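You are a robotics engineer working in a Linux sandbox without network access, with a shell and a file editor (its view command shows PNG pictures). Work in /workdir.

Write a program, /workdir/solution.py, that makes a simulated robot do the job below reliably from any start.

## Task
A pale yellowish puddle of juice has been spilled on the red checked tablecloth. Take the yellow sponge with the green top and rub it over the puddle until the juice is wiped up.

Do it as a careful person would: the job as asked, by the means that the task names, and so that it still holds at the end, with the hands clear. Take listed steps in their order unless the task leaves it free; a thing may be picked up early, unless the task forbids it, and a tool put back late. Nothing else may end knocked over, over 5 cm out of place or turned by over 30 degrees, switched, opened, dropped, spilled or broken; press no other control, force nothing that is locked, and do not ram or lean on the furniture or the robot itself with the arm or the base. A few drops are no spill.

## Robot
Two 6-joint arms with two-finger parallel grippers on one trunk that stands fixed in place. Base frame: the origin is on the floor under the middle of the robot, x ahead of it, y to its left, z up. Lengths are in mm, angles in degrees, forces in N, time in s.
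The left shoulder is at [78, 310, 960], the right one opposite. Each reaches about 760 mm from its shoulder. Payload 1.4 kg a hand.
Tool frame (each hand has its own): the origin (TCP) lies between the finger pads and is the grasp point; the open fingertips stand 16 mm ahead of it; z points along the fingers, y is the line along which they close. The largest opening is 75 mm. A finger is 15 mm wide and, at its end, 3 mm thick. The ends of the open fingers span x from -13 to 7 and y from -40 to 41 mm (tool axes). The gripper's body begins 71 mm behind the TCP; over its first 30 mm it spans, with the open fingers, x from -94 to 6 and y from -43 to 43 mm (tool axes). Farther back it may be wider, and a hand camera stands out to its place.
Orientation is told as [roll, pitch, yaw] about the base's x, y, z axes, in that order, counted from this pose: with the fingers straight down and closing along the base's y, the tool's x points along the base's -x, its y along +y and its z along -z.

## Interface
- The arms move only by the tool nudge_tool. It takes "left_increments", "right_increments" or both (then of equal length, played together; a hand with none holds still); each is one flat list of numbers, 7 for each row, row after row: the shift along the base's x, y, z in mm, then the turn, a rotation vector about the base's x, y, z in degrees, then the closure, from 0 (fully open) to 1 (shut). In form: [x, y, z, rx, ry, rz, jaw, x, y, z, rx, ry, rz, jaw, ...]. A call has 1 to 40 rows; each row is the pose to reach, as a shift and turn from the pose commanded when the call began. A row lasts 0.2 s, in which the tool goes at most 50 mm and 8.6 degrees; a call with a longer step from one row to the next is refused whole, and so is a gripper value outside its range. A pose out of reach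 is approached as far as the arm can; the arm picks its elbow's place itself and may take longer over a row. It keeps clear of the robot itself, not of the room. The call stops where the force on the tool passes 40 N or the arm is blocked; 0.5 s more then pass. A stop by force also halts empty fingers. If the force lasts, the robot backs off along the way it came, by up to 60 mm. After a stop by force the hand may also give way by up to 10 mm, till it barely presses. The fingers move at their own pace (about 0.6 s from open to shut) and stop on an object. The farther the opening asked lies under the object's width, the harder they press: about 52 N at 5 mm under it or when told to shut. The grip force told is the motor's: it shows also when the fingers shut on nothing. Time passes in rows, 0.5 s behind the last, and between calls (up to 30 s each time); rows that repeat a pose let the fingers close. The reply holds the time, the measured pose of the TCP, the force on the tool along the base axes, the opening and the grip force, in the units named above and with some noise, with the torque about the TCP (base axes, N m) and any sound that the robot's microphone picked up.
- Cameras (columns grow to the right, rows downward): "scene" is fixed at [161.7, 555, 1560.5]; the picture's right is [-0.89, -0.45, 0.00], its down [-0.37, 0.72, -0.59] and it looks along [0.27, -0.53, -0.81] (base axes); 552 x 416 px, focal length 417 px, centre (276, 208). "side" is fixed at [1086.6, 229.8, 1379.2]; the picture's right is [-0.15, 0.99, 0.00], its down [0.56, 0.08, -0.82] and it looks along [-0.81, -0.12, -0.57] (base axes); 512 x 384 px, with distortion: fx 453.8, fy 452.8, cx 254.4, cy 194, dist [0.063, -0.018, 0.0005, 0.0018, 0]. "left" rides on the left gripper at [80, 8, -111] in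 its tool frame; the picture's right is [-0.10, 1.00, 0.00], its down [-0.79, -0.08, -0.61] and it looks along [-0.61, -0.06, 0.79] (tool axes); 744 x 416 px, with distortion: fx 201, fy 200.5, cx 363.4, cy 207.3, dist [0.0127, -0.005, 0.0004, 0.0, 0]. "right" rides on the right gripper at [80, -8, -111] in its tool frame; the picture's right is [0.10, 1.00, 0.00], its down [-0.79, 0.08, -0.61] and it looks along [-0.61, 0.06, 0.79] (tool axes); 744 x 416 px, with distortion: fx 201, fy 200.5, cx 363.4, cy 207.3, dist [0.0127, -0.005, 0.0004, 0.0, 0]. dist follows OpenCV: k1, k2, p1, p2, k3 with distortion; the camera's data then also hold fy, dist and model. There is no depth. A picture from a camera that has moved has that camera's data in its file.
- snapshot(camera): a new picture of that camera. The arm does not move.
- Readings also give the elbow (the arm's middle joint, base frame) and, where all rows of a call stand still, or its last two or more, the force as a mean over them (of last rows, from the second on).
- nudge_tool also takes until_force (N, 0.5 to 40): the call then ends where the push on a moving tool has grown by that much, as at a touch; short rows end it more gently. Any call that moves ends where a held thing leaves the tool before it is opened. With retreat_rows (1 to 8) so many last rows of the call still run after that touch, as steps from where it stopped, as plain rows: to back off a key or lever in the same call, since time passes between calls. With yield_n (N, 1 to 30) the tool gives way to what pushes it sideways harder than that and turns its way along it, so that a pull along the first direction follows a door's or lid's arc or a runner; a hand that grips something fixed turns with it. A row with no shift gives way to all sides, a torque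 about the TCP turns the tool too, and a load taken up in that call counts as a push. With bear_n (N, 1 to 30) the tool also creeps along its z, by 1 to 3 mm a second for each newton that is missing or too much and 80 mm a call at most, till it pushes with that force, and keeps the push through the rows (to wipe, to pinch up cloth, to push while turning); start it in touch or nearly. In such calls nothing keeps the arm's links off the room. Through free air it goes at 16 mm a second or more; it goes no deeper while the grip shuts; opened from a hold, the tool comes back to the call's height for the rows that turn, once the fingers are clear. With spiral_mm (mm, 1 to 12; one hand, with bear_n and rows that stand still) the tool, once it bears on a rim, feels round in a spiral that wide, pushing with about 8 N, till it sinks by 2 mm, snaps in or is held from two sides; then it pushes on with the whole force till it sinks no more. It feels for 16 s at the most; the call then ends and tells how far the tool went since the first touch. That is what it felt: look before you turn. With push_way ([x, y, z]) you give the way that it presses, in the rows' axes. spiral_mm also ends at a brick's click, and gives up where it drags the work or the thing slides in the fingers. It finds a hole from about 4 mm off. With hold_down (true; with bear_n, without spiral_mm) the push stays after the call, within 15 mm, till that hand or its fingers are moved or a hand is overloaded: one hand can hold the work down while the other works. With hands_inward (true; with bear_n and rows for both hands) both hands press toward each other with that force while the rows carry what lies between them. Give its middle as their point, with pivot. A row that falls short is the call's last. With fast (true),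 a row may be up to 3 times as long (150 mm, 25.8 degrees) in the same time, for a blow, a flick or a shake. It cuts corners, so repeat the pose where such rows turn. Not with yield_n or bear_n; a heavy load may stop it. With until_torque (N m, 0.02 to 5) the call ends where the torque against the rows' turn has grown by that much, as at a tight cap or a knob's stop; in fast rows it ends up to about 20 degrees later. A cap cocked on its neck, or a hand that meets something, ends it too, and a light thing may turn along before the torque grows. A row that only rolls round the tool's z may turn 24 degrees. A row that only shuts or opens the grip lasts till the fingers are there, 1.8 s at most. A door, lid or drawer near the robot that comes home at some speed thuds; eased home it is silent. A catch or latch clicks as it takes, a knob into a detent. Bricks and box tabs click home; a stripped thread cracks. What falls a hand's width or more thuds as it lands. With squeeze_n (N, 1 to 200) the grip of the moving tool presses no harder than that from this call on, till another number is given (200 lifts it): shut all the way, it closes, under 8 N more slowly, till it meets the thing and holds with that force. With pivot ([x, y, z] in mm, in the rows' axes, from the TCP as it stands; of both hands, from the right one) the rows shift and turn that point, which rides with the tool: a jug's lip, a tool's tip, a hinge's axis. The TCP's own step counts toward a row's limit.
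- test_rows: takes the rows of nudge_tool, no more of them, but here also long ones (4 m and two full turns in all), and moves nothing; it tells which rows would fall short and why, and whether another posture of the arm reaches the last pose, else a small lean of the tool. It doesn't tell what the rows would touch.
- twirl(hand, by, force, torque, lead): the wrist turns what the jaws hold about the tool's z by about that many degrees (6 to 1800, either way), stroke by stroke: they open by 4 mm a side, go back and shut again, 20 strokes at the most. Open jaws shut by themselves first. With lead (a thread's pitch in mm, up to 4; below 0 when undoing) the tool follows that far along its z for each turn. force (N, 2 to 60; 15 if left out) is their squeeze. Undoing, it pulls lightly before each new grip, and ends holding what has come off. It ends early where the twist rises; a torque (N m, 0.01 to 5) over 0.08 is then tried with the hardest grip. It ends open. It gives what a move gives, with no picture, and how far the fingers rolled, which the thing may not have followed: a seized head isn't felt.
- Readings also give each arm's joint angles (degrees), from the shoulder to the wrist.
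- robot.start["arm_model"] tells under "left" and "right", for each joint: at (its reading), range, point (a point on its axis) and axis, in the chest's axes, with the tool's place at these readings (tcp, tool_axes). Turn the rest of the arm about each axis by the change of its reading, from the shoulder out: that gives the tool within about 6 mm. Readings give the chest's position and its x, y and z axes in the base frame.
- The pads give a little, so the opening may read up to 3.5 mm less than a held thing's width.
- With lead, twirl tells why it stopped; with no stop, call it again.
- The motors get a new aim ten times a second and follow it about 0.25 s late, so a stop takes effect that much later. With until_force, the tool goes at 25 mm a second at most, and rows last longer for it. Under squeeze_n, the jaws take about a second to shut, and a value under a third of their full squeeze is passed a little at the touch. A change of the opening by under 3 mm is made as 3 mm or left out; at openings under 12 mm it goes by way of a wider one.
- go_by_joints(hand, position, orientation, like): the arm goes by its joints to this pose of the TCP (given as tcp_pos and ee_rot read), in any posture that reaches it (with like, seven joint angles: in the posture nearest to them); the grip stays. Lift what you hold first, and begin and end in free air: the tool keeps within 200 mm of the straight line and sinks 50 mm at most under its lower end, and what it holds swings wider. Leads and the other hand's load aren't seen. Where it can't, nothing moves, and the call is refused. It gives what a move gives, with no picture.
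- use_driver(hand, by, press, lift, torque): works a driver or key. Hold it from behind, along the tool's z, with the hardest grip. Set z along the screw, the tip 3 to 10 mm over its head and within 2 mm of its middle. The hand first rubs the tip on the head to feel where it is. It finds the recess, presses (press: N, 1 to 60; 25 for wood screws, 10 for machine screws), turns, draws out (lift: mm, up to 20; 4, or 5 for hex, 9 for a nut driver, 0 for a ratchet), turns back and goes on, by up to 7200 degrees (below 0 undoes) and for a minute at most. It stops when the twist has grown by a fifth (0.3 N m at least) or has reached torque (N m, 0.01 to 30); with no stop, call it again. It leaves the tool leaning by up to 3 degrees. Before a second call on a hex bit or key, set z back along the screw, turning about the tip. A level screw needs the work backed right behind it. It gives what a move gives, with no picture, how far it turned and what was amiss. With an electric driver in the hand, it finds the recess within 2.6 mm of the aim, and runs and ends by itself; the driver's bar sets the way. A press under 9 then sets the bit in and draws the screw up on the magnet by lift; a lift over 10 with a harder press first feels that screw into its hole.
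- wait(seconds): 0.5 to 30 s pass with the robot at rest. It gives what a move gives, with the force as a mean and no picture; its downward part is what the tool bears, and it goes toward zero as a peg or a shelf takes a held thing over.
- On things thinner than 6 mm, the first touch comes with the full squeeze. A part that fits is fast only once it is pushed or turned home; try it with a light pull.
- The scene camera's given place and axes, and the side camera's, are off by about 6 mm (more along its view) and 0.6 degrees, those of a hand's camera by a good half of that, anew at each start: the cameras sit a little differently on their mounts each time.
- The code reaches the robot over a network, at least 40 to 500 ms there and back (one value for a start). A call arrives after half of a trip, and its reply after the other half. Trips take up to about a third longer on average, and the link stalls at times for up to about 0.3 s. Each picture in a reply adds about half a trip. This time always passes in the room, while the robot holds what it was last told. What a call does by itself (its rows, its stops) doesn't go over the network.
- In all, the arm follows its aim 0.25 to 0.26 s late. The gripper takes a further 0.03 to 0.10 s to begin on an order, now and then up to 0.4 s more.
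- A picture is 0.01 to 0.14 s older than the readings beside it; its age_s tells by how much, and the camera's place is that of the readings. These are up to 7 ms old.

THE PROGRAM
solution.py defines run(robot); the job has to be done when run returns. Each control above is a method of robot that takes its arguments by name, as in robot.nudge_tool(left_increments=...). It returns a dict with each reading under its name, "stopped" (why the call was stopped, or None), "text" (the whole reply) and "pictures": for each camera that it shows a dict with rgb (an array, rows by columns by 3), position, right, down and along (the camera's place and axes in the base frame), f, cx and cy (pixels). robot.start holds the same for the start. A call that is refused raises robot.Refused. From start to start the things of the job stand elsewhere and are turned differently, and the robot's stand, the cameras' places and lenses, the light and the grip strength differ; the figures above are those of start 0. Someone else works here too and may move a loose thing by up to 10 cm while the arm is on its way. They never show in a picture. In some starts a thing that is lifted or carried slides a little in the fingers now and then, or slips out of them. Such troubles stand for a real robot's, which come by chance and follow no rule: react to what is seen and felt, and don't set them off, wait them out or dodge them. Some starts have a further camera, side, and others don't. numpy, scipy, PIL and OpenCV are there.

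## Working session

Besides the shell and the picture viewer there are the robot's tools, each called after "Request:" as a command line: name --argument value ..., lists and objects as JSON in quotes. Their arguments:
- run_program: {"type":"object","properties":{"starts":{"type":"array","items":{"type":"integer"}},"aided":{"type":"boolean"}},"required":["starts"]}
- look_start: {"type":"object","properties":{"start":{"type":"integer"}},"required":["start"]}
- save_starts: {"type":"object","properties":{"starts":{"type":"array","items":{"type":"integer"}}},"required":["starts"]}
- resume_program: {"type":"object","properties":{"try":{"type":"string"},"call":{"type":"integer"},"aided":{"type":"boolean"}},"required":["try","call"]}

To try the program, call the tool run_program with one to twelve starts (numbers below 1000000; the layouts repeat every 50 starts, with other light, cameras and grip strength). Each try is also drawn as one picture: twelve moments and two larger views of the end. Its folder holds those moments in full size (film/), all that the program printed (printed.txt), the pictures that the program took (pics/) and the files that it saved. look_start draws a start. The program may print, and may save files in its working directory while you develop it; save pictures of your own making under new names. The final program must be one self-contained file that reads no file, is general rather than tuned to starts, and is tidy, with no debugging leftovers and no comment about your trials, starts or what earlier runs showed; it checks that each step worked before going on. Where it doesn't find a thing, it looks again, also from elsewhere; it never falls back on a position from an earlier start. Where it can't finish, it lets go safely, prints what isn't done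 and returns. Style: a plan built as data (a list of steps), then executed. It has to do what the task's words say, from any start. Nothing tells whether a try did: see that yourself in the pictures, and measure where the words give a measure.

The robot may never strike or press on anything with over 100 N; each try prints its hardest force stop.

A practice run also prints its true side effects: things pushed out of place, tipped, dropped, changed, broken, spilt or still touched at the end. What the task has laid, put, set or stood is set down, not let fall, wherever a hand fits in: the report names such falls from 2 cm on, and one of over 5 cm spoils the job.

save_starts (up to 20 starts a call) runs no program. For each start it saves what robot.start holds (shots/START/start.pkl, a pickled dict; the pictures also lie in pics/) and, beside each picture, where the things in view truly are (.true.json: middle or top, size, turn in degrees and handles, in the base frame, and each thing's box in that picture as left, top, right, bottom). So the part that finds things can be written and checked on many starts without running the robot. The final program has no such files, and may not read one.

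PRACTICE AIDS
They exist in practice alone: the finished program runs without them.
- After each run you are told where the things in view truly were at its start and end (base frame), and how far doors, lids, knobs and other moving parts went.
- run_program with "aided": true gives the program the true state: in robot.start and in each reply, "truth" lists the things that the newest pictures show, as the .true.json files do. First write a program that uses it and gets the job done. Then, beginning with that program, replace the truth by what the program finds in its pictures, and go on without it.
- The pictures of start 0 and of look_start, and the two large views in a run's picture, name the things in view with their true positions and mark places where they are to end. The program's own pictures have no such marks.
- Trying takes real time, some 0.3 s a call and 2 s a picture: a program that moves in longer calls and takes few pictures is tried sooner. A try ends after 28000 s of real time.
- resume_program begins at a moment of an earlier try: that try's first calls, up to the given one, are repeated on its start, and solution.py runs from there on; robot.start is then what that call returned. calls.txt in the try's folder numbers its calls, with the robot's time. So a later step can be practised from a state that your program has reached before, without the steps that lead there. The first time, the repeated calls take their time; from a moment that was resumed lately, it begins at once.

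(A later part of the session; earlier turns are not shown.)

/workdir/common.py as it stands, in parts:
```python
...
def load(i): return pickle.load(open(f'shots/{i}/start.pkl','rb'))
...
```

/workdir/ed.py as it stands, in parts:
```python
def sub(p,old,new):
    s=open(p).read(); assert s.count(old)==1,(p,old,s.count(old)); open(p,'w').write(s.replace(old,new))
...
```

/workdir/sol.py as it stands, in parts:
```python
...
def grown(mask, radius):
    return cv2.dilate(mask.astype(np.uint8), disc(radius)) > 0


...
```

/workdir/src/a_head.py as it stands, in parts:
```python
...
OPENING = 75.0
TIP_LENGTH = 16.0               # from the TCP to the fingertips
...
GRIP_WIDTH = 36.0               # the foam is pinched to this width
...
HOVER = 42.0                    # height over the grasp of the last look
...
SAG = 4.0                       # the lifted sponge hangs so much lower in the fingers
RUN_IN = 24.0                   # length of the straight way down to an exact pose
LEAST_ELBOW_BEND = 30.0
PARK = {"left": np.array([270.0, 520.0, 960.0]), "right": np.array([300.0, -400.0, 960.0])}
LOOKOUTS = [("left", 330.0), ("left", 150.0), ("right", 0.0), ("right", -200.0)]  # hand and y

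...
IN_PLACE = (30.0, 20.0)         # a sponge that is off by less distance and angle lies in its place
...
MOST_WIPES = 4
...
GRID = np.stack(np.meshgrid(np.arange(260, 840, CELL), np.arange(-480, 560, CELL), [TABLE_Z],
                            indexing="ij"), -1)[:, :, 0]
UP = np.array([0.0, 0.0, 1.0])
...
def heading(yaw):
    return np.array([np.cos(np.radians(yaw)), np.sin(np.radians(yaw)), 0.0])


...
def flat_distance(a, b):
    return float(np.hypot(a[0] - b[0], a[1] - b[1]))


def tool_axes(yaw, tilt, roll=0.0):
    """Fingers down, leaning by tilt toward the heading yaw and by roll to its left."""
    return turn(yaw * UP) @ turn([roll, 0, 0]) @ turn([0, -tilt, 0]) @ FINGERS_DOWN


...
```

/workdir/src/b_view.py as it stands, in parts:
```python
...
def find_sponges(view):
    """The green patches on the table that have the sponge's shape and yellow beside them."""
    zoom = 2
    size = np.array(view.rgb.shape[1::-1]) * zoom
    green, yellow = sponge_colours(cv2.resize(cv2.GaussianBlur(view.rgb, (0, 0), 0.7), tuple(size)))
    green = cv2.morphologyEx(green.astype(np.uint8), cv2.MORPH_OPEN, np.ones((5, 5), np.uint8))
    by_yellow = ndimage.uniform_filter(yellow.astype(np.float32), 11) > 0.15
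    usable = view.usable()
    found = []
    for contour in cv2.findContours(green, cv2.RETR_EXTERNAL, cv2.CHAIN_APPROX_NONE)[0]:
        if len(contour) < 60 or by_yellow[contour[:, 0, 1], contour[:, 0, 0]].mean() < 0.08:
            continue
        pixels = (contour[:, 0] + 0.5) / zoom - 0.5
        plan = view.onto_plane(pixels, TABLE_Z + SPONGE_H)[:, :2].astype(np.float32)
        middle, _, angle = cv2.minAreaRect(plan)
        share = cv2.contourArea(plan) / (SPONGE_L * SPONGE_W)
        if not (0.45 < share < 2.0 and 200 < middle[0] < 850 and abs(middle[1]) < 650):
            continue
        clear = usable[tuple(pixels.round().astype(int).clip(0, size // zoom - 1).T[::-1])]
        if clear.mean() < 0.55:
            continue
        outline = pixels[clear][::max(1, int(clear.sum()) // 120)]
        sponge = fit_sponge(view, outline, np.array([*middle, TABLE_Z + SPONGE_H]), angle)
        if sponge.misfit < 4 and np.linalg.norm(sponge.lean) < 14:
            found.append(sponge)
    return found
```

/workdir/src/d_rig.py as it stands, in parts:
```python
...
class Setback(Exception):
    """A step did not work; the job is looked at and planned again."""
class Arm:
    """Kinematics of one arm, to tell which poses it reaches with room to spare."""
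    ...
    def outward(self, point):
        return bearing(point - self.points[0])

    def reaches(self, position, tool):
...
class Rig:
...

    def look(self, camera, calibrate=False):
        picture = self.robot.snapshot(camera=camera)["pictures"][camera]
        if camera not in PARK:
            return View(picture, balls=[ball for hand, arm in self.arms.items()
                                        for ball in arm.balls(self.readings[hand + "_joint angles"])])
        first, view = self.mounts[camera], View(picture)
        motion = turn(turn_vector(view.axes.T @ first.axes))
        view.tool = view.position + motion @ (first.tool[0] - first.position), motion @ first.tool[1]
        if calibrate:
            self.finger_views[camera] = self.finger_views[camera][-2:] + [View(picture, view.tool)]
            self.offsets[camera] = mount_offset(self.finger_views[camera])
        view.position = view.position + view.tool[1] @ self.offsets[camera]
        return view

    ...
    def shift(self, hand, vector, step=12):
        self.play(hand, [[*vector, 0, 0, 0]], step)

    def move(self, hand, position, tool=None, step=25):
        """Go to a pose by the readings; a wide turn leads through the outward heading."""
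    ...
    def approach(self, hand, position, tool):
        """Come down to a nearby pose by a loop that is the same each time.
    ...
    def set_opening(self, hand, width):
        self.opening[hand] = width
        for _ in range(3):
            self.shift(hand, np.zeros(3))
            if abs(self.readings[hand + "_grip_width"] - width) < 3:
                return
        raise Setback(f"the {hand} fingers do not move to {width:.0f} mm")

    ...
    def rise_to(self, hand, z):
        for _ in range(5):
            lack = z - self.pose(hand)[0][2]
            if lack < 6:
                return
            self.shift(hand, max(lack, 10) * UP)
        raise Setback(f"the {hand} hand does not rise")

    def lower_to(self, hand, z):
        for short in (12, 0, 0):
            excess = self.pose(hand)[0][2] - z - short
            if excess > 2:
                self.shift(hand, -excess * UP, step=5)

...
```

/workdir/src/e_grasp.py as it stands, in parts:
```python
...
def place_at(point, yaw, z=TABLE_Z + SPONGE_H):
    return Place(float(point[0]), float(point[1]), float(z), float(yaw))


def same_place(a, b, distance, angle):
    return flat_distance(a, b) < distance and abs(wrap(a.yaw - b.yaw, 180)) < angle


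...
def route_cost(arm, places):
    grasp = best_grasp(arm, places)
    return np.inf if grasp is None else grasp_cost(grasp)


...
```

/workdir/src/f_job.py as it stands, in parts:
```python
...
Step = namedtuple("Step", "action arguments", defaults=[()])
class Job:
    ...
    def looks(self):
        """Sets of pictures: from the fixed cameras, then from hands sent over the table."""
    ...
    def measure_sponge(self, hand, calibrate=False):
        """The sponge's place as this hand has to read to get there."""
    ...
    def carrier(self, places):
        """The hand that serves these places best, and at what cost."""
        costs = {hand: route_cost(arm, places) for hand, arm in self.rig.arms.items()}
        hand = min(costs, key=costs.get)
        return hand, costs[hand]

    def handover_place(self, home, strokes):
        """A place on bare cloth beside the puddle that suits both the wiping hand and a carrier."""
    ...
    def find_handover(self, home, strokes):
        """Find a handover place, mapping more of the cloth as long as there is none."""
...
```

```bash
cd /workdir && cat src/e_grasp.py src/f_job.py
```

```text
# ------------------------------------------------------ grasps and strokes

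# The middle of the sponge's green face and the heading of its long side.
Place = namedtuple("Place", "x y z yaw")
# tilt, roll: the tool's attitude to the level sponge; back: how far behind its middle it is held
Grasp = namedtuple("Grasp", "tilt roll back")


def place_at(point, yaw, z=TABLE_Z + SPONGE_H):
    return Place(float(point[0]), float(point[1]), float(z), float(yaw))


def same_place(a, b, distance, angle):
    return flat_distance(a, b) < distance and abs(wrap(a.yaw - b.yaw, 180)) < angle


def grasp_cost(grasp):
    return (grasp.roll / 5) ** 2 + (grasp.back / 9) ** 2 + ((grasp.tilt - 15) / 18) ** 2


GRASPS = sorted((Grasp(tilt, roll, back) for tilt in (0, 10, 20, 25, 30, 35, 40)
                 for roll in (0, 4, -4, 8, -8, 12, -12) for back in (0, 8, 16)), key=grasp_cost)


def grasp_pose(grasp, place):
    """The tool's pose when it holds the sponge at this place."""
    tool = tool_axes(place.yaw, grasp.tilt, grasp.roll)
    height = TIP_CLEARANCE + TIP_LENGTH + 30 * abs(np.sin(np.radians(grasp.roll)))
    behind = grasp.back * heading(place.yaw) + 8 * tool[:, 2] * [1, 1, 0]
    return np.array(place[:3]) + (height - SPONGE_H) * UP - behind, tool


@lru_cache(maxsize=None)
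def reached_pose(arm, grasp, place):
    """The grasp's pose at a place from whichever end of the sponge the arm reaches, or None."""
    outward = arm.outward(np.array(place[:3]))
    aside = wrap(place.yaw - outward, 180)
    for angle in (aside, wrap(aside + 180)):
        position, tool = grasp_pose(grasp, place._replace(yaw=outward + angle))
        if abs(angle) < 112 and all(arm.reaches(position + z * UP, tool) for z in (HOVER + RUN_IN, 0)):
            return position, tool
    return None


def best_grasp(arm, places, preferred=()):
    """The most level and central grasp with which the arm reaches all the places, or None."""
    return next((grasp for grasp in [*preferred, *GRASPS]
                 if all(reached_pose(arm, grasp, place) for place in places)), None)


def route_cost(arm, places):
    grasp = best_grasp(arm, places)
    return np.inf if grasp is None else grasp_cost(grasp)


def sits_well(view, grasp):
    """Whether a hand's picture shows the sponge's green top and yellow end about where the grasp has them."""
    end, side = -SPONGE_L / 2, SPONGE_W / 2 - 8
    seam = [[end, -side, -SCOURER_H], [end, side, -SCOURER_H]]
    top = seam + [[end / 2, side / 2, 0], [end / 2, -side / 2, 0]]
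    face = seam + [[end, side, -SPONGE_H], [end, -side, -SPONGE_H]]
    green, yellow = sponge_colours(cv2.GaussianBlur(view.rgb, (0, 0), 1.0))

    def shows(colour, corners, slide):
        position, tool = grasp_pose(grasp, Place(slide, 0, 0, 0))
        inside = np.zeros(colour.shape, np.uint8)
        outline = view.project(view.from_tool((corners - position) @ tool))
        cv2.fillPoly(inside, [outline.round().astype(np.int32)], 1)
        return colour[inside > 0].mean() > 0.2

    return any(shows(green, top, slide) and shows(yellow, face, slide) for slide in (0, 8, -8))


def plan_lanes(arm, juice, things):
    """Rows of places for the sponge, each running sideways, from far to near.

    Together they cover the juice with a margin, and they bend round other things.
    """
    cells = GRID[grown(juice, WIPE_MARGIN)]
    yaw = arm.outward(cells.mean(0)) / 2
    ahead, left = heading(yaw), heading(yaw + 90)
    depth, across = cells @ ahead, cells @ left
    room = clearance(things)
    rim = scourer_points(np.zeros(3), yaw, (0, 0))
    rim = np.vstack([rim, (rim + np.roll(rim, 1, 0)) / 2])
    longest = Grasp(tilt=40, roll=0, back=0)

    def nearest_free(point):
        for shift in sorted(range(-65, 40, 5), key=abs):
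            place = place_at(point + shift * ahead, yaw)
            if at_points(room, place[:3] + rim).min() > THING_CLEARANCE and reached_pose(arm, longest, place):
                return [place]
        return []

    far = max(depth.max() - SPONGE_L / 2 + 4, depth.mean() + 8)
    near = min(depth.min() + SPONGE_L / 2 - 4, depth.mean() - 8)
    lanes = []
    for level in np.linspace(far, near, int(np.ceil((far - near) / LANE_SPACING)) + 1):
        band = across[np.abs(depth - level) < SPONGE_L / 2]
        if band.size:
            stroke = max(np.ptp(band) - 20, LEAST_STROKE)
            stops = (band.max() + band.min()) / 2 + stroke * np.linspace(0.5, -0.5, 7)
            lanes.append([place for stop in stops for place in nearest_free(level * ahead + stop * left)])
    return [lane for lane in lanes if lane]


# --------------------------------------------------------------------- job

# action: the name of a method of Job
Step = namedtuple("Step", "action arguments", defaults=[()])


class Job:
    """What is known of the table, and the steps that the plan is made of."""

    def __init__(self, robot):
        self.rig = Rig(robot)
        self.wiper = None           # the hand nearest to the puddle
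        self.puddle = None          # cells where the juice lay at first
        self.juice = None           # cells that are still to be wiped
        self.things = None          # cells that the sponge has to keep off
        self.cloth = None           # cells that have been seen to be cloth
        self.sponge = None          # where it lay when it was last seen
        self.places = {}            # "home", where it was first taken from, and "handover"
        self.grasp = None
        self.rest_z = None          # the holding hand's height when the sponge rests on the table
        self.wipes = 0
        self.unchecked = False      # whether the cloth has been rubbed since it was last looked at

    # Looking

    def survey(self):
        """Bring the hands out of the way, then find the juice and the sponge."""
        for hand in PARK:
            self.rig.park(hand)
        if self.puddle is None:
            self.find_puddle()
        if self.unchecked:
            self.find_juice()
        self.find_sponge()

    def looks(self):
        """Sets of pictures: from the fixed cameras, then from hands sent over the table."""
        rig = self.rig
        yield [rig.look(camera) for camera in rig.fixed_cameras]
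        for hand, y in LOOKOUTS:
            rig.move(hand, np.array([370.0, y, TABLE_Z + 170]), tool_axes(0, 20))
            view = rig.look(hand, calibrate=True)
            rig.park(hand)
            yield [view]

    def look_down_on(self, cells):
        """Map these cells from close by with the empty wiping hand, if it gets there."""
        rig, hand, middle = self.rig, self.wiper, GRID[cells].mean(0)
        yaw = rig.arms[hand].outward(middle)
        for tilt, short in ((20, 25), (25, 25), (30, 35), (35, 50), (35, 80)):
            position, tool = middle - short * heading(yaw) + 105 * UP, tool_axes(yaw, tilt)
            if rig.arms[hand].reaches(position, tool):
                rig.move(hand, position, tool)
                view = rig.look(hand, calibrate=True)
                rig.park(hand)
                return [TableMap(view)]
        return []

    def find_puddle(self):
        """Find a puddle that a second picture confirms, and map the table round it.

        A hand's camera misplaces what is far off, so only the fixed cameras
        and the close look go into the map.
        """
        fixed = []
        for views in self.looks():
            tables = [TableMap(view) for view in views]
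            fixed = fixed or tables
            sightings = [(table, cells) for table in tables for cells in table.puddles()]
            for witness, cells in sorted(sightings, key=lambda sighting: -sighting[1].sum()):
                middle, around = GRID[cells].mean(0), grown(cells, 30)
                self.wiper = min(PARK, key=lambda hand: flat_distance(self.rig.arms[hand].points[0], middle))
                exact = fixed + self.look_down_on(cells)
                parts = [(table, part) for table in exact for part in table.puddles() if (part & around).any()]
                if any(table is not witness for table, _ in parts):
                    self.map_table(exact, np.any([part for _, part in parts], axis=0))
                    return
        raise Setback("no puddle was found")

    def map_table(self, tables, core):
        runs = [patch for table in tables for patch in patches(table.specks & grown(core, 36))
                if (patch & core).any()]
        self.puddle = np.any([core, *runs], axis=0)
        self.juice = self.puddle | grown(shrunk(core, 20), 20 + CREEP)
        sponge = np.any([table.sponge for table in tables], axis=0)
        marks = np.any([table.marks for table in tables], axis=0) & ~grown(self.puddle | sponge, 16)
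        clean = np.any([shrunk(table.cloth, 6) for table in tables], axis=0)
        self.things = marks & grown(shrunk(marks & ~clean, 4), 40)
        self.cloth = np.any([table.cloth for table in tables], axis=0) | sponge

    def find_juice(self):
        """Look for what is left where the puddle was and round it."""
        tables = self.look_down_on(self.puddle)
        tables += [TableMap(self.rig.look(camera)) for camera in self.rig.fixed_cameras]
        self.juice = wet_spots(tables) & grown(self.puddle, 50) & ~grown(self.things, 14)
        self.unchecked = False

    def find_sponge(self):
        """Find the sponge, and keep an earlier close measurement that agrees."""
        for views in self.looks():
            found = [sponge for view in views for sponge in find_sponges(view)]
            if found:
                best = min(found, key=lambda sponge: sponge.misfit)
                alike = [sponge.top for sponge in found if flat_distance(sponge.top, best.top) < 45]
                place = place_at(np.mean(alike, axis=0), best.yaw)
                if self.sponge is None or not same_place(place, self.sponge, 35, 10):
                    self.sponge = place
                return
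        raise Setback("the sponge was not found")

    def measure_sponge(self, hand, calibrate=False):
        """The sponge's place as this hand has to read to get there."""
        view = self.rig.look(hand, calibrate)
        found = [sponge for sponge in find_sponges(view) if flat_distance(sponge.top, self.sponge) < 170]
        if not found:
            raise Setback(f"the {hand} hand does not see the sponge")
        sponge, tcp = min(found, key=lambda sponge: sponge.misfit), view.tool[0]
        top = tcp + turn([*sponge.lean, 0]).T @ (sponge.top - tcp)
        nominal = TABLE_Z + SPONGE_H
        return place_at(top, sponge.yaw, nominal + np.clip(0.8 * (top[2] - nominal), -10, 12))

    def check_hold(self, hand):
        if not (self.rig.grips(hand) and sits_well(self.rig.look(hand), self.grasp)):
            raise Setback(f"the sponge does not sit in the {hand} hand")

    # Planning

    def lanes(self):
        lanes = plan_lanes(self.rig.arms[self.wiper], self.juice, self.things)
        if not lanes:
            raise Setback("the sponge cannot be brought to the juice")
        return lanes

    def carrier(self, places):
        """The hand that serves these places best, and at what cost."""
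        costs = {hand: route_cost(arm, places) for hand, arm in self.rig.arms.items()}
        hand = min(costs, key=costs.get)
        return hand, costs[hand]

    def handover_place(self, home, strokes):
        """A place on bare cloth beside the puddle that suits both the wiping hand and a carrier."""
        arm, middle = self.rig.arms[self.wiper], GRID[self.puddle].mean(0)
        side = -np.sign(arm.points[0, 1])
        bare = grown(shrunk(grown(self.cloth, 10), 20), 10)
        room = clearance(~bare | self.puddle | self.things)
        best, least = None, np.inf
        for nearer, aside, yaw in product((10, 35, 60, 85), (130, 160, 190, 220), (-15, 10, 35)):
            place = place_at(middle + [-nearer, side * aside, 0], side * yaw)
            space = at_points(room, np.array([place]))[0]
            cost = route_cost(arm, [*strokes, place]) if space > 62 else np.inf
            cost += (max(100 - space, 0) / 25) ** 2
            if cost < least:
                cost += self.carrier([home, self.sponge, place])[1]
            if cost < least:
                best, least = place, cost
        return best

    def find_handover(self, home, strokes):
        """Find a handover place, mapping more of the cloth as long as there is none."""
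        place, looks = self.handover_place(home, strokes), self.looks()
        while place is None and (views := next(looks, None)) is not None:
            for table in map(TableMap, views):
                self.cloth |= table.cloth | table.sponge
            place = self.handover_place(home, strokes)
        return place

    def fetch(self, hand, destination, strokes=()):
        idle, = set(PARK) - {hand}
        return [Step("park", (idle,)), Step("pick_up", (hand, destination, strokes))]

    def transfer(self, source, name, target):
        hand, _ = self.carrier([source, target])
        return self.fetch(hand, name) + [Step("lay_down", (hand, name))]

    def plan(self):
        """The steps that lead from the present state to the end of the job."""
        steps, lying = [], self.sponge
        home = self.places.get("home", lying)
        if self.juice.any() and self.wipes < MOST_WIPES:
            arm, rest, target = self.rig.arms[self.wiper], "home", home
            strokes = [lane[end] for lane in self.lanes() for end in (0, len(lane) // 2, -1)]
            if route_cost(arm, [*strokes, lying, home]) > route_cost(arm, strokes) + 1.5:
                handover = self.find_handover(home, strokes)
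                if handover is not None:
                    rest, target = "handover", handover
                    self.places[rest] = target
            if route_cost(arm, [*strokes, lying, target]) > route_cost(arm, [*strokes, target]) + 1.5:
                steps += self.transfer(lying, rest, target)
            steps += self.fetch(self.wiper, rest, strokes)
            steps += [Step("wipe"), Step("lay_down", (self.wiper, rest)), Step("check_cloth")]
            lying = target
        if not same_place(lying, home, *IN_PLACE):
            steps += self.transfer(lying, "home", home)
        return steps + [Step("park", (hand,)) for hand in PARK]

    # Steps

    def park(self, hand):
        self.rig.park(hand)

    def hover(self, hand, goals):
        """Home in over the sponge, look by look, for a grasp that also reaches the goals; give its pose."""
        rig, arm = self.rig, self.rig.arms[hand]
        close_looks, steady = 0, False
        for count in range(14):
            self.grasp = best_grasp(arm, [self.sponge, *goals], [self.grasp] if close_looks else [])
            if self.grasp is None:
                raise Setback(f"the sponge lies out of the {hand} hand's reach")
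            position, tool = reached_pose(arm, self.grasp, self.sponge)
            here, axes = rig.pose(hand)
            off, askew = flat_distance(here, position), np.linalg.norm(turn_vector(tool @ axes.T))
            aside = abs((here - position) @ heading(self.sponge.yaw + 90))
            if close_looks > 1 and steady and aside < 1.5 + count / 5 and off < 8 and askew < 4:
                return position
            afar = count == 0 or off > 80 or askew > 20
            if afar:
                rig.move(hand, position + 45 * UP - 60 * tool[:, 2], tool)
            else:
                rig.approach(hand, position + (HOVER if close_looks else HOVER + 10) * UP, tool)
            expected, self.sponge = self.sponge, self.measure_sponge(hand, calibrate=afar)
            steady = same_place(self.sponge, expected, 5, 4) and abs(self.sponge.z - expected.z) < 4
            close_looks = 0 if afar else close_looks + 1
        raise Setback(f"the {hand} hand did not settle over the sponge")

    def pick_up(self, hand, destination, strokes):
        goals = [*strokes, self.places[destination]] if destination in self.places else strokes
        self.rest_z = self.hover(hand, goals)[2]
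        self.rig.lower_to(hand, self.rest_z)
        self.rig.set_opening(hand, GRIP_WIDTH)
        self.check_hold(hand)
        self.places.setdefault("home", self.sponge)
        self.lift(hand)

    def lift(self, hand):
        self.rig.rise_to(hand, self.rest_z + LIFT)
        self.check_hold(hand)

    def bring_down(self, hand, position, tool):
        """Carry the sponge to a pose and lower it till it all but rests on the table."""
        position = np.r_[position[:2], self.rest_z]
        self.rig.move(hand, position + CARRY * UP, tool, step=15)
        self.check_hold(hand)
        for height in (20, 14):
            self.rig.approach(hand, position + height * UP, tool)
        self.check_hold(hand)
        self.rig.lower_to(hand, self.rest_z + SAG)

    def wipe(self):
        """Rub to and fro along the lanes, toward the robot and out again, with a light, even drag."""
        rig, hand, lanes = self.rig, self.wiper, self.lanes()
        self.bring_down(hand, *grasp_pose(self.grasp, lanes[0][0]))
        rig.touch_down(hand)
        sent = rig.pose(hand)[0]
        for count, lane in enumerate(lanes + lanes[::-1]):
            points = [grasp_pose(self.grasp, place)[0] for place in lane[::-1 if count % 2 else 1]]
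            rig.play(hand, [[*(point - sent)[:2], 0, 0, 0, 0] for point in points], step=12)
            sent = points[-1]
            self.check_hold(hand)
            trail = flat_distance(rig.pose(hand)[0], sent)
            if not DRAG[0] < trail < DRAG[1]:
                rig.shift(hand, (4 if trail > DRAG[0] else -3) * UP)
        self.wipes, self.unchecked = self.wipes + 1, True
        self.lift(hand)

    def lay_down(self, hand, name):
        place = self.places[name]
        pose = reached_pose(self.rig.arms[hand], self.grasp, place)
        if pose is None:
            raise Setback(f"the {hand} hand cannot lay the sponge at its {name} place")
        self.bring_down(hand, *pose)
        self.sponge = place
        self.rig.withdraw(hand)
        self.sponge = self.measure_sponge(hand)
        if not same_place(self.sponge, place, *IN_PLACE):
            raise Setback(f"the sponge does not lie at its {name} place")

    def check_cloth(self):
        self.find_juice()
        if self.juice.any():
            raise Setback("some juice is left")

    # Giving up a step, or the job

    def let_go(self):
        """Set the sponge down where it is, if it is held, and take the hands away."""
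        rig = self.rig
        for hand in PARK:
            moves = [(rig.lower_to, (self.rest_z + SAG,)), (rig.withdraw, ())] if rig.grips(hand) else []
            if rig.opening[hand] < OPENING:
                moves.append((rig.set_opening, (OPENING,)))
            for move, arguments in moves + [(rig.park, ())]:
                try:
                    move(hand, *arguments)
                except (Setback, rig.robot.Refused) as trouble:
                    print(f"While letting go: {trouble}")

    def undone(self):
        left = []
        if self.juice is None or self.juice.any():
            left.append("the juice is not all wiped up")
        if "home" in self.places and not same_place(self.sponge, self.places["home"], *IN_PLACE):
            left.append("the sponge is not back in its place")
        return left


def run(robot):
    job = Job(robot)
    for _ in range(MOST_ATTEMPTS):
        try:
            job.survey()
            for step in job.plan():
                getattr(job, step.action)(*step.arguments)
            break
        except (Setback, robot.Refused) as trouble:
            print(f"Setback: {trouble}")
            job.let_go()
    undone = job.undone()
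    if undone:
        print("Not done: " + "; ".join(undone))
    else:
        print("Done: the juice is wiped up and the sponge is put back")
```

```bash
cd /workdir && cat t26.py; echo ------; cat t6.py; echo -----; cat dbg.py; echo ----; cat t12.py; echo; ls runs/030_start33; cat runs/030_start33/printed.txt | head -30; ls shots | tr '\n' ' '
```

```text
from t7 import *
num=lambda f:int(f.split('/')[-1].split('_')[0])
fs=[f for f in sorted(glob.glob('runs/030_start35/pics/*right.png'),key=num)]
f=[f for f in fs if 835<view(f).tool[0][2]<860 and num(f)>80][0]; print(f,view(f).tool[0])
import sol
old=sol.fit_sponge
def spy(*a):
    s=old(*a); print('  fit',s.top.round(),round(s.yaw),s.lean.round(1),round(s.misfit,1)); return s
sol.fit_sponge=spy
for off in(np.zeros(3),mount_offset([view(x) for x in fs[:3]])):
    v=view(f); v.position=v.position+v.tool[1]@off; print(off,len(find_sponges(v)))
g,y=sponge_colours(cv2.GaussianBlur(v.rgb,(0,0),.7)); im=cv2.imread(f); m=im.copy(); m[g]=(0,255,0); m[y]=(0,255,255); m[~v.usable()]//=2
cv2.imwrite('m.png',np.hstack([im[60:330,180:560],m[60:330,180:560]]))
------
from t2 import *
import multiprocessing as mp
def f(i):
    class R:
        start=load(i)
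        def snapshot(s,camera): return {'pictures':{camera:s.start['pictures'][camera]}}
    j=Job(R()); j.rig.park=lambda h:None
    j.look_down_on=lambda c: [TableMap(j.rig.look('side'))]
    t=time.time()
    try:
        j.survey(); t1=time.time(); p=j.plan()
    except Exception as e: return f'{i} EXC {e!r}',None
    out=[]
    lying=j.sponge
    for s in p:
        if s.action=='pick_up':
            g=best_grasp(j.rig.arms[s.arguments[0]],[lying,*s.arguments[2],j.places.get(s.arguments[1],j.sponge)]); out.append(f'{s.arguments[0]}{tuple(g) if g else None}')
        if s.action=='lay_down': lying=j.places.get(s.arguments[1],j.sponge)
    im=np.zeros((*GRID.shape[:2],3),'u1'); im[j.bare]=(90,90,90); im[j.puddle]=(0,200,200); im[j.things]=(0,0,255)
    def box(p,c): cv2.polylines(im,[((scourer_points(np.array(p[:3]),p.yaw,(0,0))[:16,:2]-GRID[0,0,:2])/CELL)[:,::-1].astype('i4')],True,c)
    for l in j.lanes():
        for q in l: cv2.circle(im,tuple(((np.array(q[:2])-GRID[0,0,:2])/CELL)[::-1].astype(int).tolist()),1,(255,0,0),-1)
    box(j.lanes()[0][-1],(255,100,0)); box(j.lanes()[-1][0],(255,100,0)); box(j.sponge,(0,255,0))
    if 'handover' in j.places: box(j.places['handover'],(255,255,255))
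    im=im[::-1,::-1][:,50:-60].copy(); cv2.putText(im,str(i),(5,20),0,.7,(255,255,255))
    return f"{i} pud {GRID[j.puddle].mean(0)[:2].round()} sp {np.round(j.sponge)} ho {np.round(j.places.get('handover',0))} {out} lanes {len(j.lanes())} t {t1-t:.1f} {time.time()-t1:.1f}",im
if __name__=='__main__':
    ims=[]
    for s,im in mp.Pool(2).imap(f,range(30)):
        print(s,flush=True); ims.append(im if im is not None else np.zeros((290,410,3),'u1'))
    cv2.imwrite('m.png',np.vstack([np.hstack(ims[k:k+5]) for k in range(0,30,5)]))
-----


# ---- development only
import time as _t, pickle as _pk
def _fmt(a):
    if isinstance(a,np.ndarray): return str(a.round(1).tolist()) if a.size<7 else '..'
    if isinstance(a,Place): return f'P({a.x:.0f},{a.y:.0f},{a.z:.1f},{a.yaw:.0f})'
    if isinstance(a,list): return '['+','.join(_fmt(x) for x in a[-1:])+']'
    if isinstance(a,float): return f'{a:.1f}'
    return str(a)
def _trace(cls,name,state=False):
    f=getattr(cls,name)
    def g(self,*a,**k):
        t=_t.process_time()
        try: r=f(self,*a,**k); return r
        except Exception: r='EXC'; raise
        finally:
            rig=getattr(self,'rig',self); s=''
            if state and a and a[0] in PARK:
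                R=rig.readings; h=a[0]; s=f"@{R[h+'_tcp_pos']} {R[h+'_ee_rot']} F{R[h+'_wrist_force']} g{R[h+'_grip_width']}/{R[h+'_grip_force']}"
            if name=='check_hold': s+=f' {np.round(getattr(sits_well,"shares",0),2)} {self.grasp}'
            if name=='plan' and r!='EXC': r=' '.join(x.action+'('+','.join(_fmt(y) for y in x.arguments)+')' for x in r)
            if name=='find_sponge': r=self.sponge
            if name in('find_puddle','find_juice') and self.juice is not None:
                r=(int(self.juice.sum()*4),GRID[self.juice].mean(0).round().tolist() if self.juice.any() else None)
                _pk.dump({k:np.packbits(getattr(self,k)) for k in('puddle','juice','things','cloth')},open(f'{name}{self.wipes}.pkl','wb'))
            print(f"[{rig.readings.get('clock')}]",name,*[_fmt(x) for x in a],'->',_fmt(r) if r is not None else '',s,f'({_t.process_time()-t:.1f}s)' if _t.process_time()-t>1.5 else '',file=_log,flush=True)
    setattr(cls,name,g)
_log=open('trace.txt','w')
for _n in 'find_puddle find_sponge measure_sponge check_hold plan pick_up wipe lay_down find_juice let_go handover_place'.split(): _trace(Job,_n,_n=='check_hold')
for _n in 'move approach lower_to withdraw set_opening touch_down'.split(): _trace(Rig,_n,True)
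_send=Rig.send
def _p(self,hand,legs,step):
    r=_send(self,hand,legs,step); R=self.readings
    if len(legs)>1: print('   stroke',R[hand+'_tcp_pos'],R[hand+'_ee_rot'],R[hand+'_wrist_force'],R[hand+'_grip_width'],R[hand+'_grip_force'],file=_log,flush=True)
    extra=[l for l in R['text'].split('\n') if not l.startswith(('left_','right_','chest','clock','left joints','right joints'))]
    if extra: print('   TEXT',extra,R[hand+'_grip_width'],R[hand+'_grip_force'],file=_log,flush=True)
    return r
Rig.send=_p
----
# before / after tint tiles for runs: best fixed view before, scene + side + hand after
from t7 import *
import multiprocessing as mp
from t10 import PUD
def tile(f,c,raw=False,W=130):
    v=view(f); T=TableMap(v)
    i,j=((np.array(c)-GRID[0,0,:2])/CELL).astype(int); w=W//2; sl=np.s_[max(i-w,0):max(i-w,0)+2*w,j-w:j+w]
    if raw: o=cv2.remap(v.rgb,v.project(GRID).astype('f4'),None,1)[sl].clip(0,255).astype('u1')[:,:,::-1].copy()
    else: o=cv2.applyColorMap(np.clip(100+T.tint[sl]*1000,0,255).astype('u1'),cv2.COLORMAP_JET); o[~T.seen[sl]]=0
    return o[::-1,::-1].copy(),T.seen[sl][35:95,35:95].mean()
def row(d):
    fs=sorted(glob.glob(d+'/pics/*.png')); num=lambda f:int(f.split('/')[-1].split('_')[0]); fs.sort(key=num)
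    fx=[f for f in fs if f.endswith(('scene.png','side.png')) and num(f)>0]; cams=sorted({f.split('_')[-1] for f in fx}); n=len(cams)
    c=np.mean([GRID[p].mean(0)[:2] for f in fx[:n] for p in TableMap(view(f)).puddles()] or [PUD.get(int(d.split('start')[1])%50,(540,-100))],0)
    b=max((tile(f,c) for f in fx[:n]),key=lambda x:x[1])[0]
    aft=[tile(f,c) for f in fx[-n:]]; best=fx[-n:][int(np.argmax([a[1] for a in aft]))]
    hand=[f for f in fs if f.endswith('right.png') and num(f)<num(fx[-1])][-1]
    t=[b]+[a[0] for a in aft]+[b*0]*(2-n)+[tile(hand,c)[0],tile(best,c,True)[0]]
    o=np.pad(np.hstack(t),((0,3),(0,8),(0,0)),constant_values=255); cv2.putText(o,d.split('start')[1],(2,124),0,.6,(0,0,0),2); return o
if __name__=='__main__':
    ds=[d for a in sys.argv[1:] for d in sorted(glob.glob(f'runs/{a}*'),key=lambda d:int(d.split('start')[1]))]
    r=mp.Pool(2).map(row,ds)
    while len(r)%2: r.append(r[0]*0)
    cv2.imwrite('m.png',np.vstack([np.hstack(r[k:k+2]) for k in range(0,len(r),2)]))

calls.txt
film
film.png
pics
printed.txt
solution.py
Setback: the sponge lies out of the left hand's reach
Setback: the sponge lies out of the right hand's reach
Setback: the sponge lies out of the right hand's reach
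Setback: the sponge lies out of the right hand's reach
Setback: the sponge lies out of the right hand's reach
Setback: the sponge lies out of the right hand's reach
Setback: the sponge lies out of the right hand's reach
Setback: the sponge lies out of the right hand's reach
Setback: the sponge lies out of the right hand's reach
Setback: the sponge lies out of the right hand's reach
Setback: the sponge lies out of the right hand's reach
Setback: the sponge lies out of the right hand's reach
Setback: the sponge lies out of the right hand's reach
Setback: the sponge lies out of the right hand's reach
Not done: the juice is not all wiped up
0 1 10 11 12 13 14 15 16 17 18 19 2 20 21 22 23 24 25 26 27 28 29 3 4 5 6 7 8 9 
```

```bash
cd /workdir && python3 t12.py 030 && ls -la m.png
```

```text
-rw-r--r-- 1 agent agent 1195354 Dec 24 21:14 m.png
```

View /workdir/m.png

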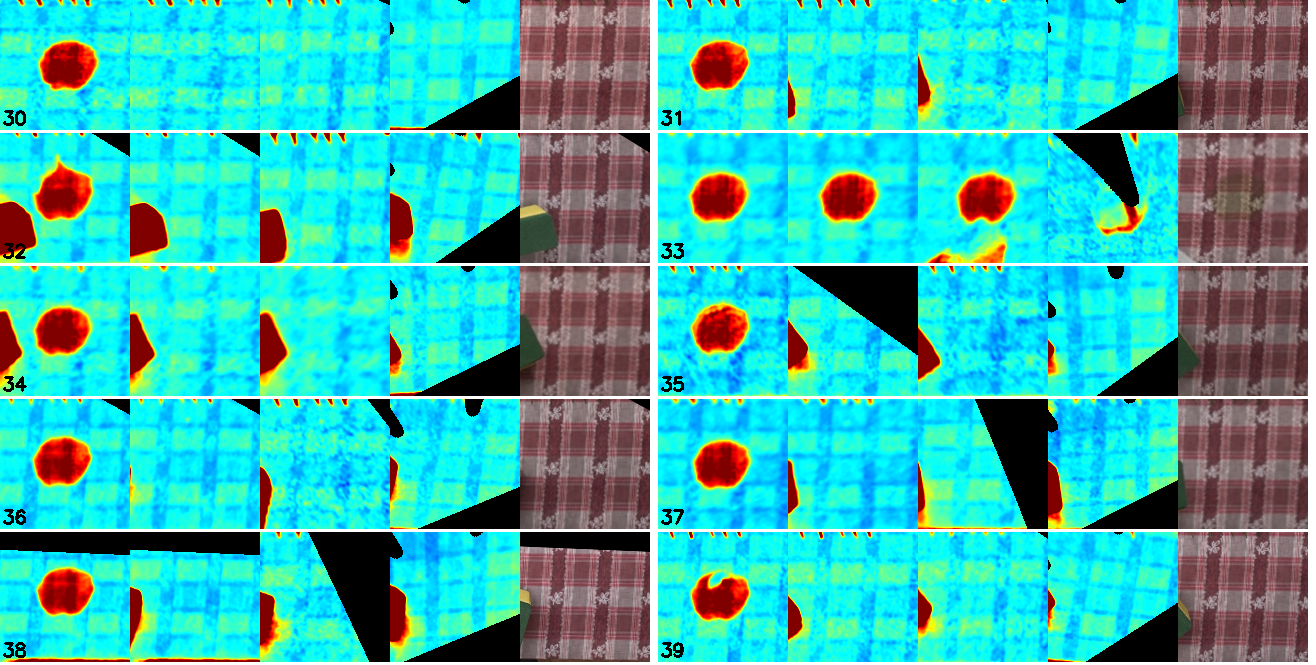

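View /workdir/runs/030_start33/film.png

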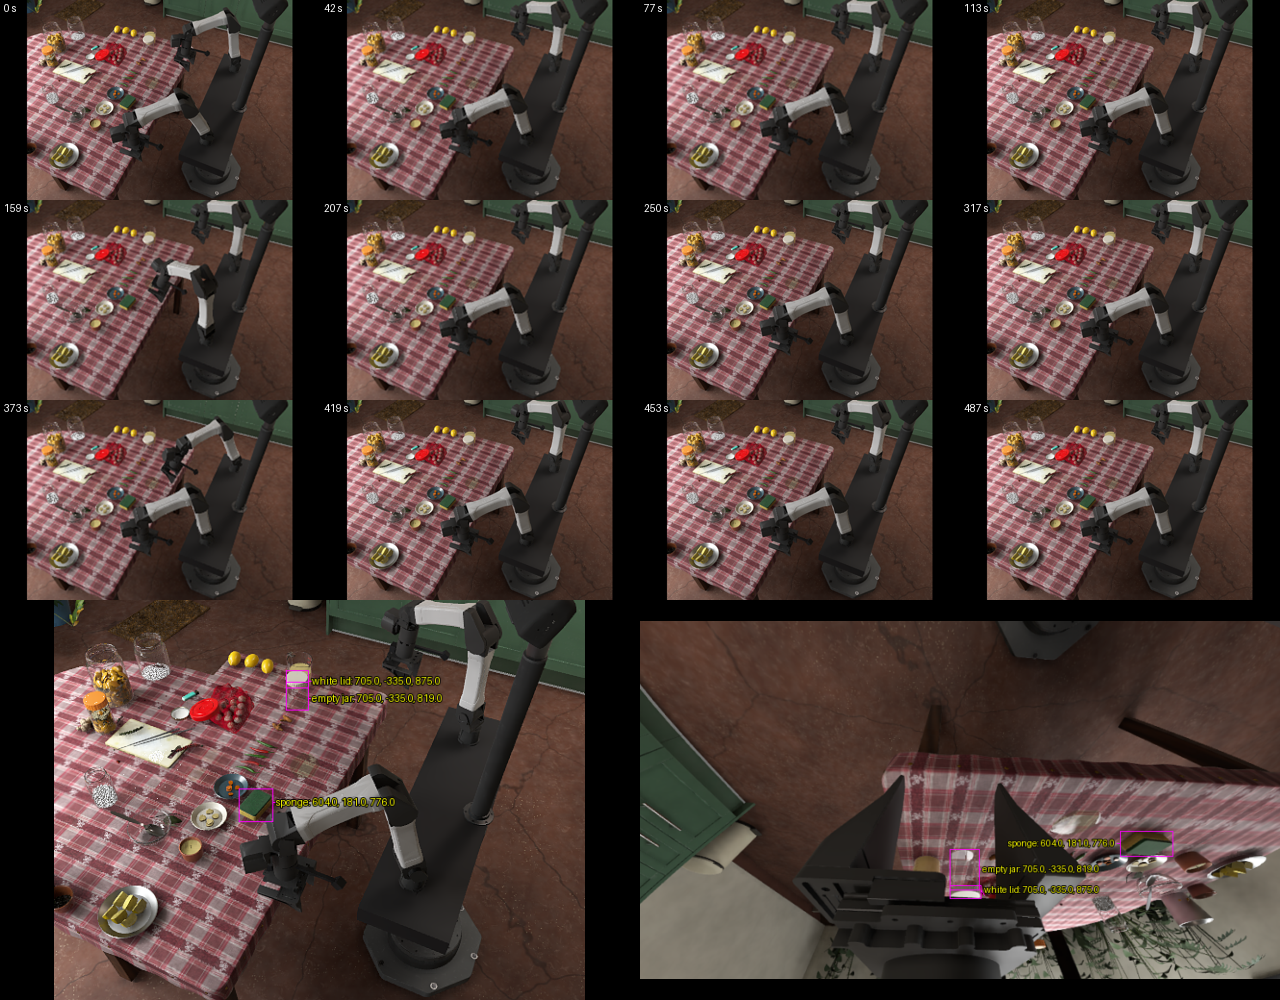

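```bash
cd /workdir && cat > p1.py <<'EOF'
from ed import sub
sub('src/b_view.py','0.45 < share < 2.0 and','0.45 < share < 3.5 and')
sub('src/a_head.py','''RUN_IN = 24.0 ''','''DENT = 8.0                      # the fingertips press so deep into the sponge to slide it
RUN_IN = 24.0 ''')
sub('src/e_grasp.py','for roll in (0, 4, -4, 8, -8, 12, -12) for back','for roll in (0, 4, -4, 8, -8) for back')
sub('src/e_grasp.py','''def sits_well(view, grasp):''','''def pressing_pose(arm, place):
    """The tool's pose when its fingertips dent the sponge's top, a little beyond the middle."""
    top = np.array(place[:3])
    position = top + (TIP_LENGTH - DENT) * UP
    for tilt in (25, 30, 35, 40, 45):
        tool = tool_axes(arm.outward(top), tilt)
        if all(arm.reaches(position + z * UP, tool) for z in (HOVER + RUN_IN, 0)):
            return position, tool
    raise Setback("the sponge lies out of reach")


def nearer_place(arm, place):
    """The first place on the way to the shoulder at which the arm grasps the sponge with ease."""
    top = np.array(place[:3])
    for way in range(30, 160, 10):
        nearer = place_at(top - way * heading(arm.outward(top)), place.yaw)
        if route_cost(arm, [nearer]) < 1:
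            return nearer
    raise Setback("the sponge lies out of reach")


def sits_well(view, grasp):''')
sub('src/f_job.py','''                middle, around = GRID[cells].mean(0), grown(cells, 30)
                self.wiper = min(PARK, key=lambda hand: flat_distance(self.rig.arms[hand].points[0], middle))
''','''                self.wiper, around = self.rig.nearest_hand(GRID[cells].mean(0)), grown(cells, 30)
''')
sub('src/d_rig.py','''    def look(self, camera, calibrate=False):''','''    def nearest_hand(self, point):
        return min(PARK, key=lambda hand: flat_distance(self.arms[hand].points[0], point))

    def look(self, camera, calibrate=False):''')
sub('src/f_job.py','def handover_place(self, home, strokes):','def handover_place(self, sources, strokes):')
sub('src/f_job.py','cost += self.carrier([home, self.sponge, place])[1]','cost += self.carrier([*sources, place])[1]')
sub('src/f_job.py','def find_handover(self, home, strokes):','def find_handover(self, sources, strokes):')
sub('src/f_job.py','place, looks = self.handover_place(home, strokes), self.looks()','place, looks = self.handover_place(sources, strokes), self.looks()')
sub('src/f_job.py','            place = self.handover_place(home, strokes)','            place = self.handover_place(sources, strokes)')
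sub('src/f_job.py','handover = self.find_handover(home, strokes)','handover = self.find_handover([lying, home], strokes)')
sub('src/f_job.py','''    def fetch(self, hand, destination, strokes=()):
        idle, = set(PARK) - {hand}
        return [Step("park", (idle,)), Step("pick_up", (hand, destination, strokes))]
''','''    def astray(self):
        return "home" in self.places and not same_place(self.sponge, self.places["home"], *IN_PLACE)

    def fetch(self, hand, destination, strokes=()):
        return [Step("park", (OTHER[hand],)), Step("pick_up", (hand, destination, strokes))]
''')
sub('src/a_head.py','''LOOKOUTS =''','''OTHER = {"left": "right", "right": "left"}
LOOKOUTS =''')
sub('src/f_job.py','''        home = self.places.get("home", lying)
        if self.juice.any() and self.wipes < MOST_WIPES:
''','''        to_wipe = self.juice.any() and self.wipes < MOST_WIPES
        if (to_wipe or self.astray()) and self.carrier([lying])[1] == np.inf:
            hand = self.rig.nearest_hand(lying)
            lying = nearer_place(self.rig.arms[hand], lying)
            steps += [Step("park", (OTHER[hand],)), Step("draw_nearer", (hand,))]
        home = self.places.get("home", lying)
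        if to_wipe:
''')
sub('src/f_job.py','''        if "home" in self.places and not same_place(self.sponge, self.places["home"], *IN_PLACE):
            left.append''','''        if self.astray():
            left.append''')
sub('src/f_job.py','''    def hover(self, hand, goals):''','''    def draw_nearer(self, hand):
        """Press the fingertips on the sponge, which no grasp reaches, and slide it toward the shoulder."""
        rig, arm = self.rig, self.rig.arms[hand]
        position, tool = pressing_pose(arm, self.sponge)
        rig.move(hand, position + HOVER * UP - 60 * tool[:, 2], tool)
        self.sponge = self.measure_sponge(hand, calibrate=True)
        for _ in range(2):
            position, tool = pressing_pose(arm, self.sponge)
            rig.approach(hand, position + HOVER * UP, tool)
            self.sponge = self.measure_sponge(hand)
        before, goal = self.sponge, nearer_place(arm, self.sponge)
        rig.set_opening(hand, GRIP_WIDTH)
        rig.lower_to(hand, pressing_pose(arm, before)[0][2])
        rig.shift(hand, np.array([goal.x - before.x, goal.y - before.y, 0]), step=5)
        rig.rise_to(hand, position[2] + HOVER + 10)
        rig.set_opening(hand, OPENING)
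        self.sponge = self.measure_sponge(hand)
        if flat_distance(self.sponge, before) < 15:
            raise Setback("the sponge did not slide")

    def hover(self, hand, goals):''')
sub('dbg.py',"'find_puddle find_sponge","'draw_nearer find_puddle find_sponge")
sub('dbg.py',"'move approach","'shift rise_to move approach")
EOF
python3 p1.py && ./build.sh && python3 t26.py && cat > t27.py <<'EOF'
from t2 import *
st=load(0)
for h in('left','right'):
    a=Arm(st,h)
    for p in [(604,181,82),(615,181,82),(640,181,82),(640,100,70),(600,50,60),(620,0,-70),(600,250,90),(660,200,0),(660,200,50)]:
        P=place_at(p[:2],p[2]); t=time.time()
        c=route_cost(a,[P])
        try: n=nearer_place(a,P); s=f'{flat_distance(n,P):.0f}'
        except Setback: s='none'
        try: pp=pressing_pose(a,P); tilt=round(np.degrees(np.arccos(-pp[1][2,2])))
        except Setback: tilt=None
        print(h,p,round(c,1),s,tilt,round(time.time()-t,1))
EOF
python3 t27.py
```

```text
runs/030_start35/pics/111_right.png [410.35653006  74.44501924 846.04657629]
  fit [474. 125. 813.] 39 [ 1.3 -5.1] 0.6
[0. 0. 0.] 1
  fit [468. 122. 814.] 39 [ 1.3 -5.1] 0.6
[ 4.8  1.5 -4.8] 1
left (604, 181, 82) inf 30 25 0.8
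left (615, 181, 82) inf 40 25 1.1
left (640, 181, 82) inf 70 30 2.0
left (640, 100, 70) inf 90 35 2.3
left (600, 50, 60) inf 70 35 1.5
left (620, 0, -70) 5.3 60 40 0.3
left (600, 250, 90) 2.6 30 25 0.2
left (660, 200, 0) 1.2 30 35 0.0
left (660, 200, 50) 5.3 50 35 0.3
right (604, 181, 82) inf 150 None 1.9
right (615, 181, 82) inf none None 2.0
right (640, 181, 82) inf none None 2.5
right (640, 100, 70) inf 120 None 1.3
right (600, 50, 60) 3.4 60 45 0.2
right (620, 0, -70) inf 100 40 2.7
right (600, 250, 90) inf none None 2.6
right (660, 200, 0) inf none None 2.6
right (660, 200, 50) inf none None 2.4
```

Request:
run_program --starts '[33,83]'

```text
start 33: the program ran to its end; ended at 818 s after 453 calls; force stops 0; side effects: none; picture: runs/031_start33/film.png
truly, at the start (base frame, mm): sponge middle [604.0, 181.0, 776.0]; chilli middle [708.0, -85.0, 763.0], turned -89.0 degrees; candle middle [690.0, 415.0, 782.0], turned -90.0 degrees; chilli middle [709.0, -51.0, 764.0], turned -90.0 degrees; turmeric root middle [709.0, -184.0, 768.0], turned -90.0 degrees; turmeric root middle [698.0, -231.0, 768.0], turned -90.0 degrees
truly, at the end (base frame, mm): sponge middle [486.0, 139.0, 776.0]; white lid middle [705.0, -335.0, 875.0], turned -90.0 degrees; empty jar middle [705.0, -335.0, 819.0], turned -90.0 degrees
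Setback: the sponge did not slide
Setback: the sponge did not slide
Setback: the sponge did not slide
Setback: the sponge did not slide
Setback: the sponge did not slide
Setback: the sponge did not slide
Setback: the sponge did not slide
Setback: the sponge did not slide
Setback: the sponge lies out of the left hand's reach
Setback: the sponge did not slide
Setback: some juice is left
Setback: some juice is left
Setback: some juice is left
Setback: some juice is left
Not done: the juice is not all wiped up; the sponge is not back in its place

start 83: the program ran to its end; ended at 486 s after 303 calls; force stops 0; side effects: none; picture: runs/031_start83/film.png
truly, at the start (base frame, mm): sponge middle [604.0, 181.0, 776.0]; ginger slice middle [699.0, 269.0, 768.0], turned -20.0 degrees; turmeric slice middle [702.0, 170.0, 768.0], turned 120.0 degrees; turmeric slice middle [697.0, 136.0, 767.0], turned 50.0 degrees; ginger slice middle [704.0, 297.0, 773.0], turned -170.0 degrees; ginger slice middle [702.0, 298.0, 768.0], turned -90.0 degrees
truly, at the end (base frame, mm): sponge middle [614.0, 198.0, 776.0]; white lid middle [705.0, -335.0, 875.0], turned -90.0 degrees; empty jar middle [705.0, -335.0, 819.0], turned -90.0 degrees
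Setback: the sponge did not slide
Setback: the sponge did not slide
Setback: the sponge did not slide
Setback: the sponge did not slide
Setback: the sponge did not slide
Setback: the sponge did not slide
Setback: the sponge did not slide
Setback: the sponge lies out of the left hand's reach
Setback: the sponge did not slide
Setback: the sponge lies out of the left hand's reach
Setback: the sponge did not slide
Done: the juice is wiped up and the sponge is put back
```

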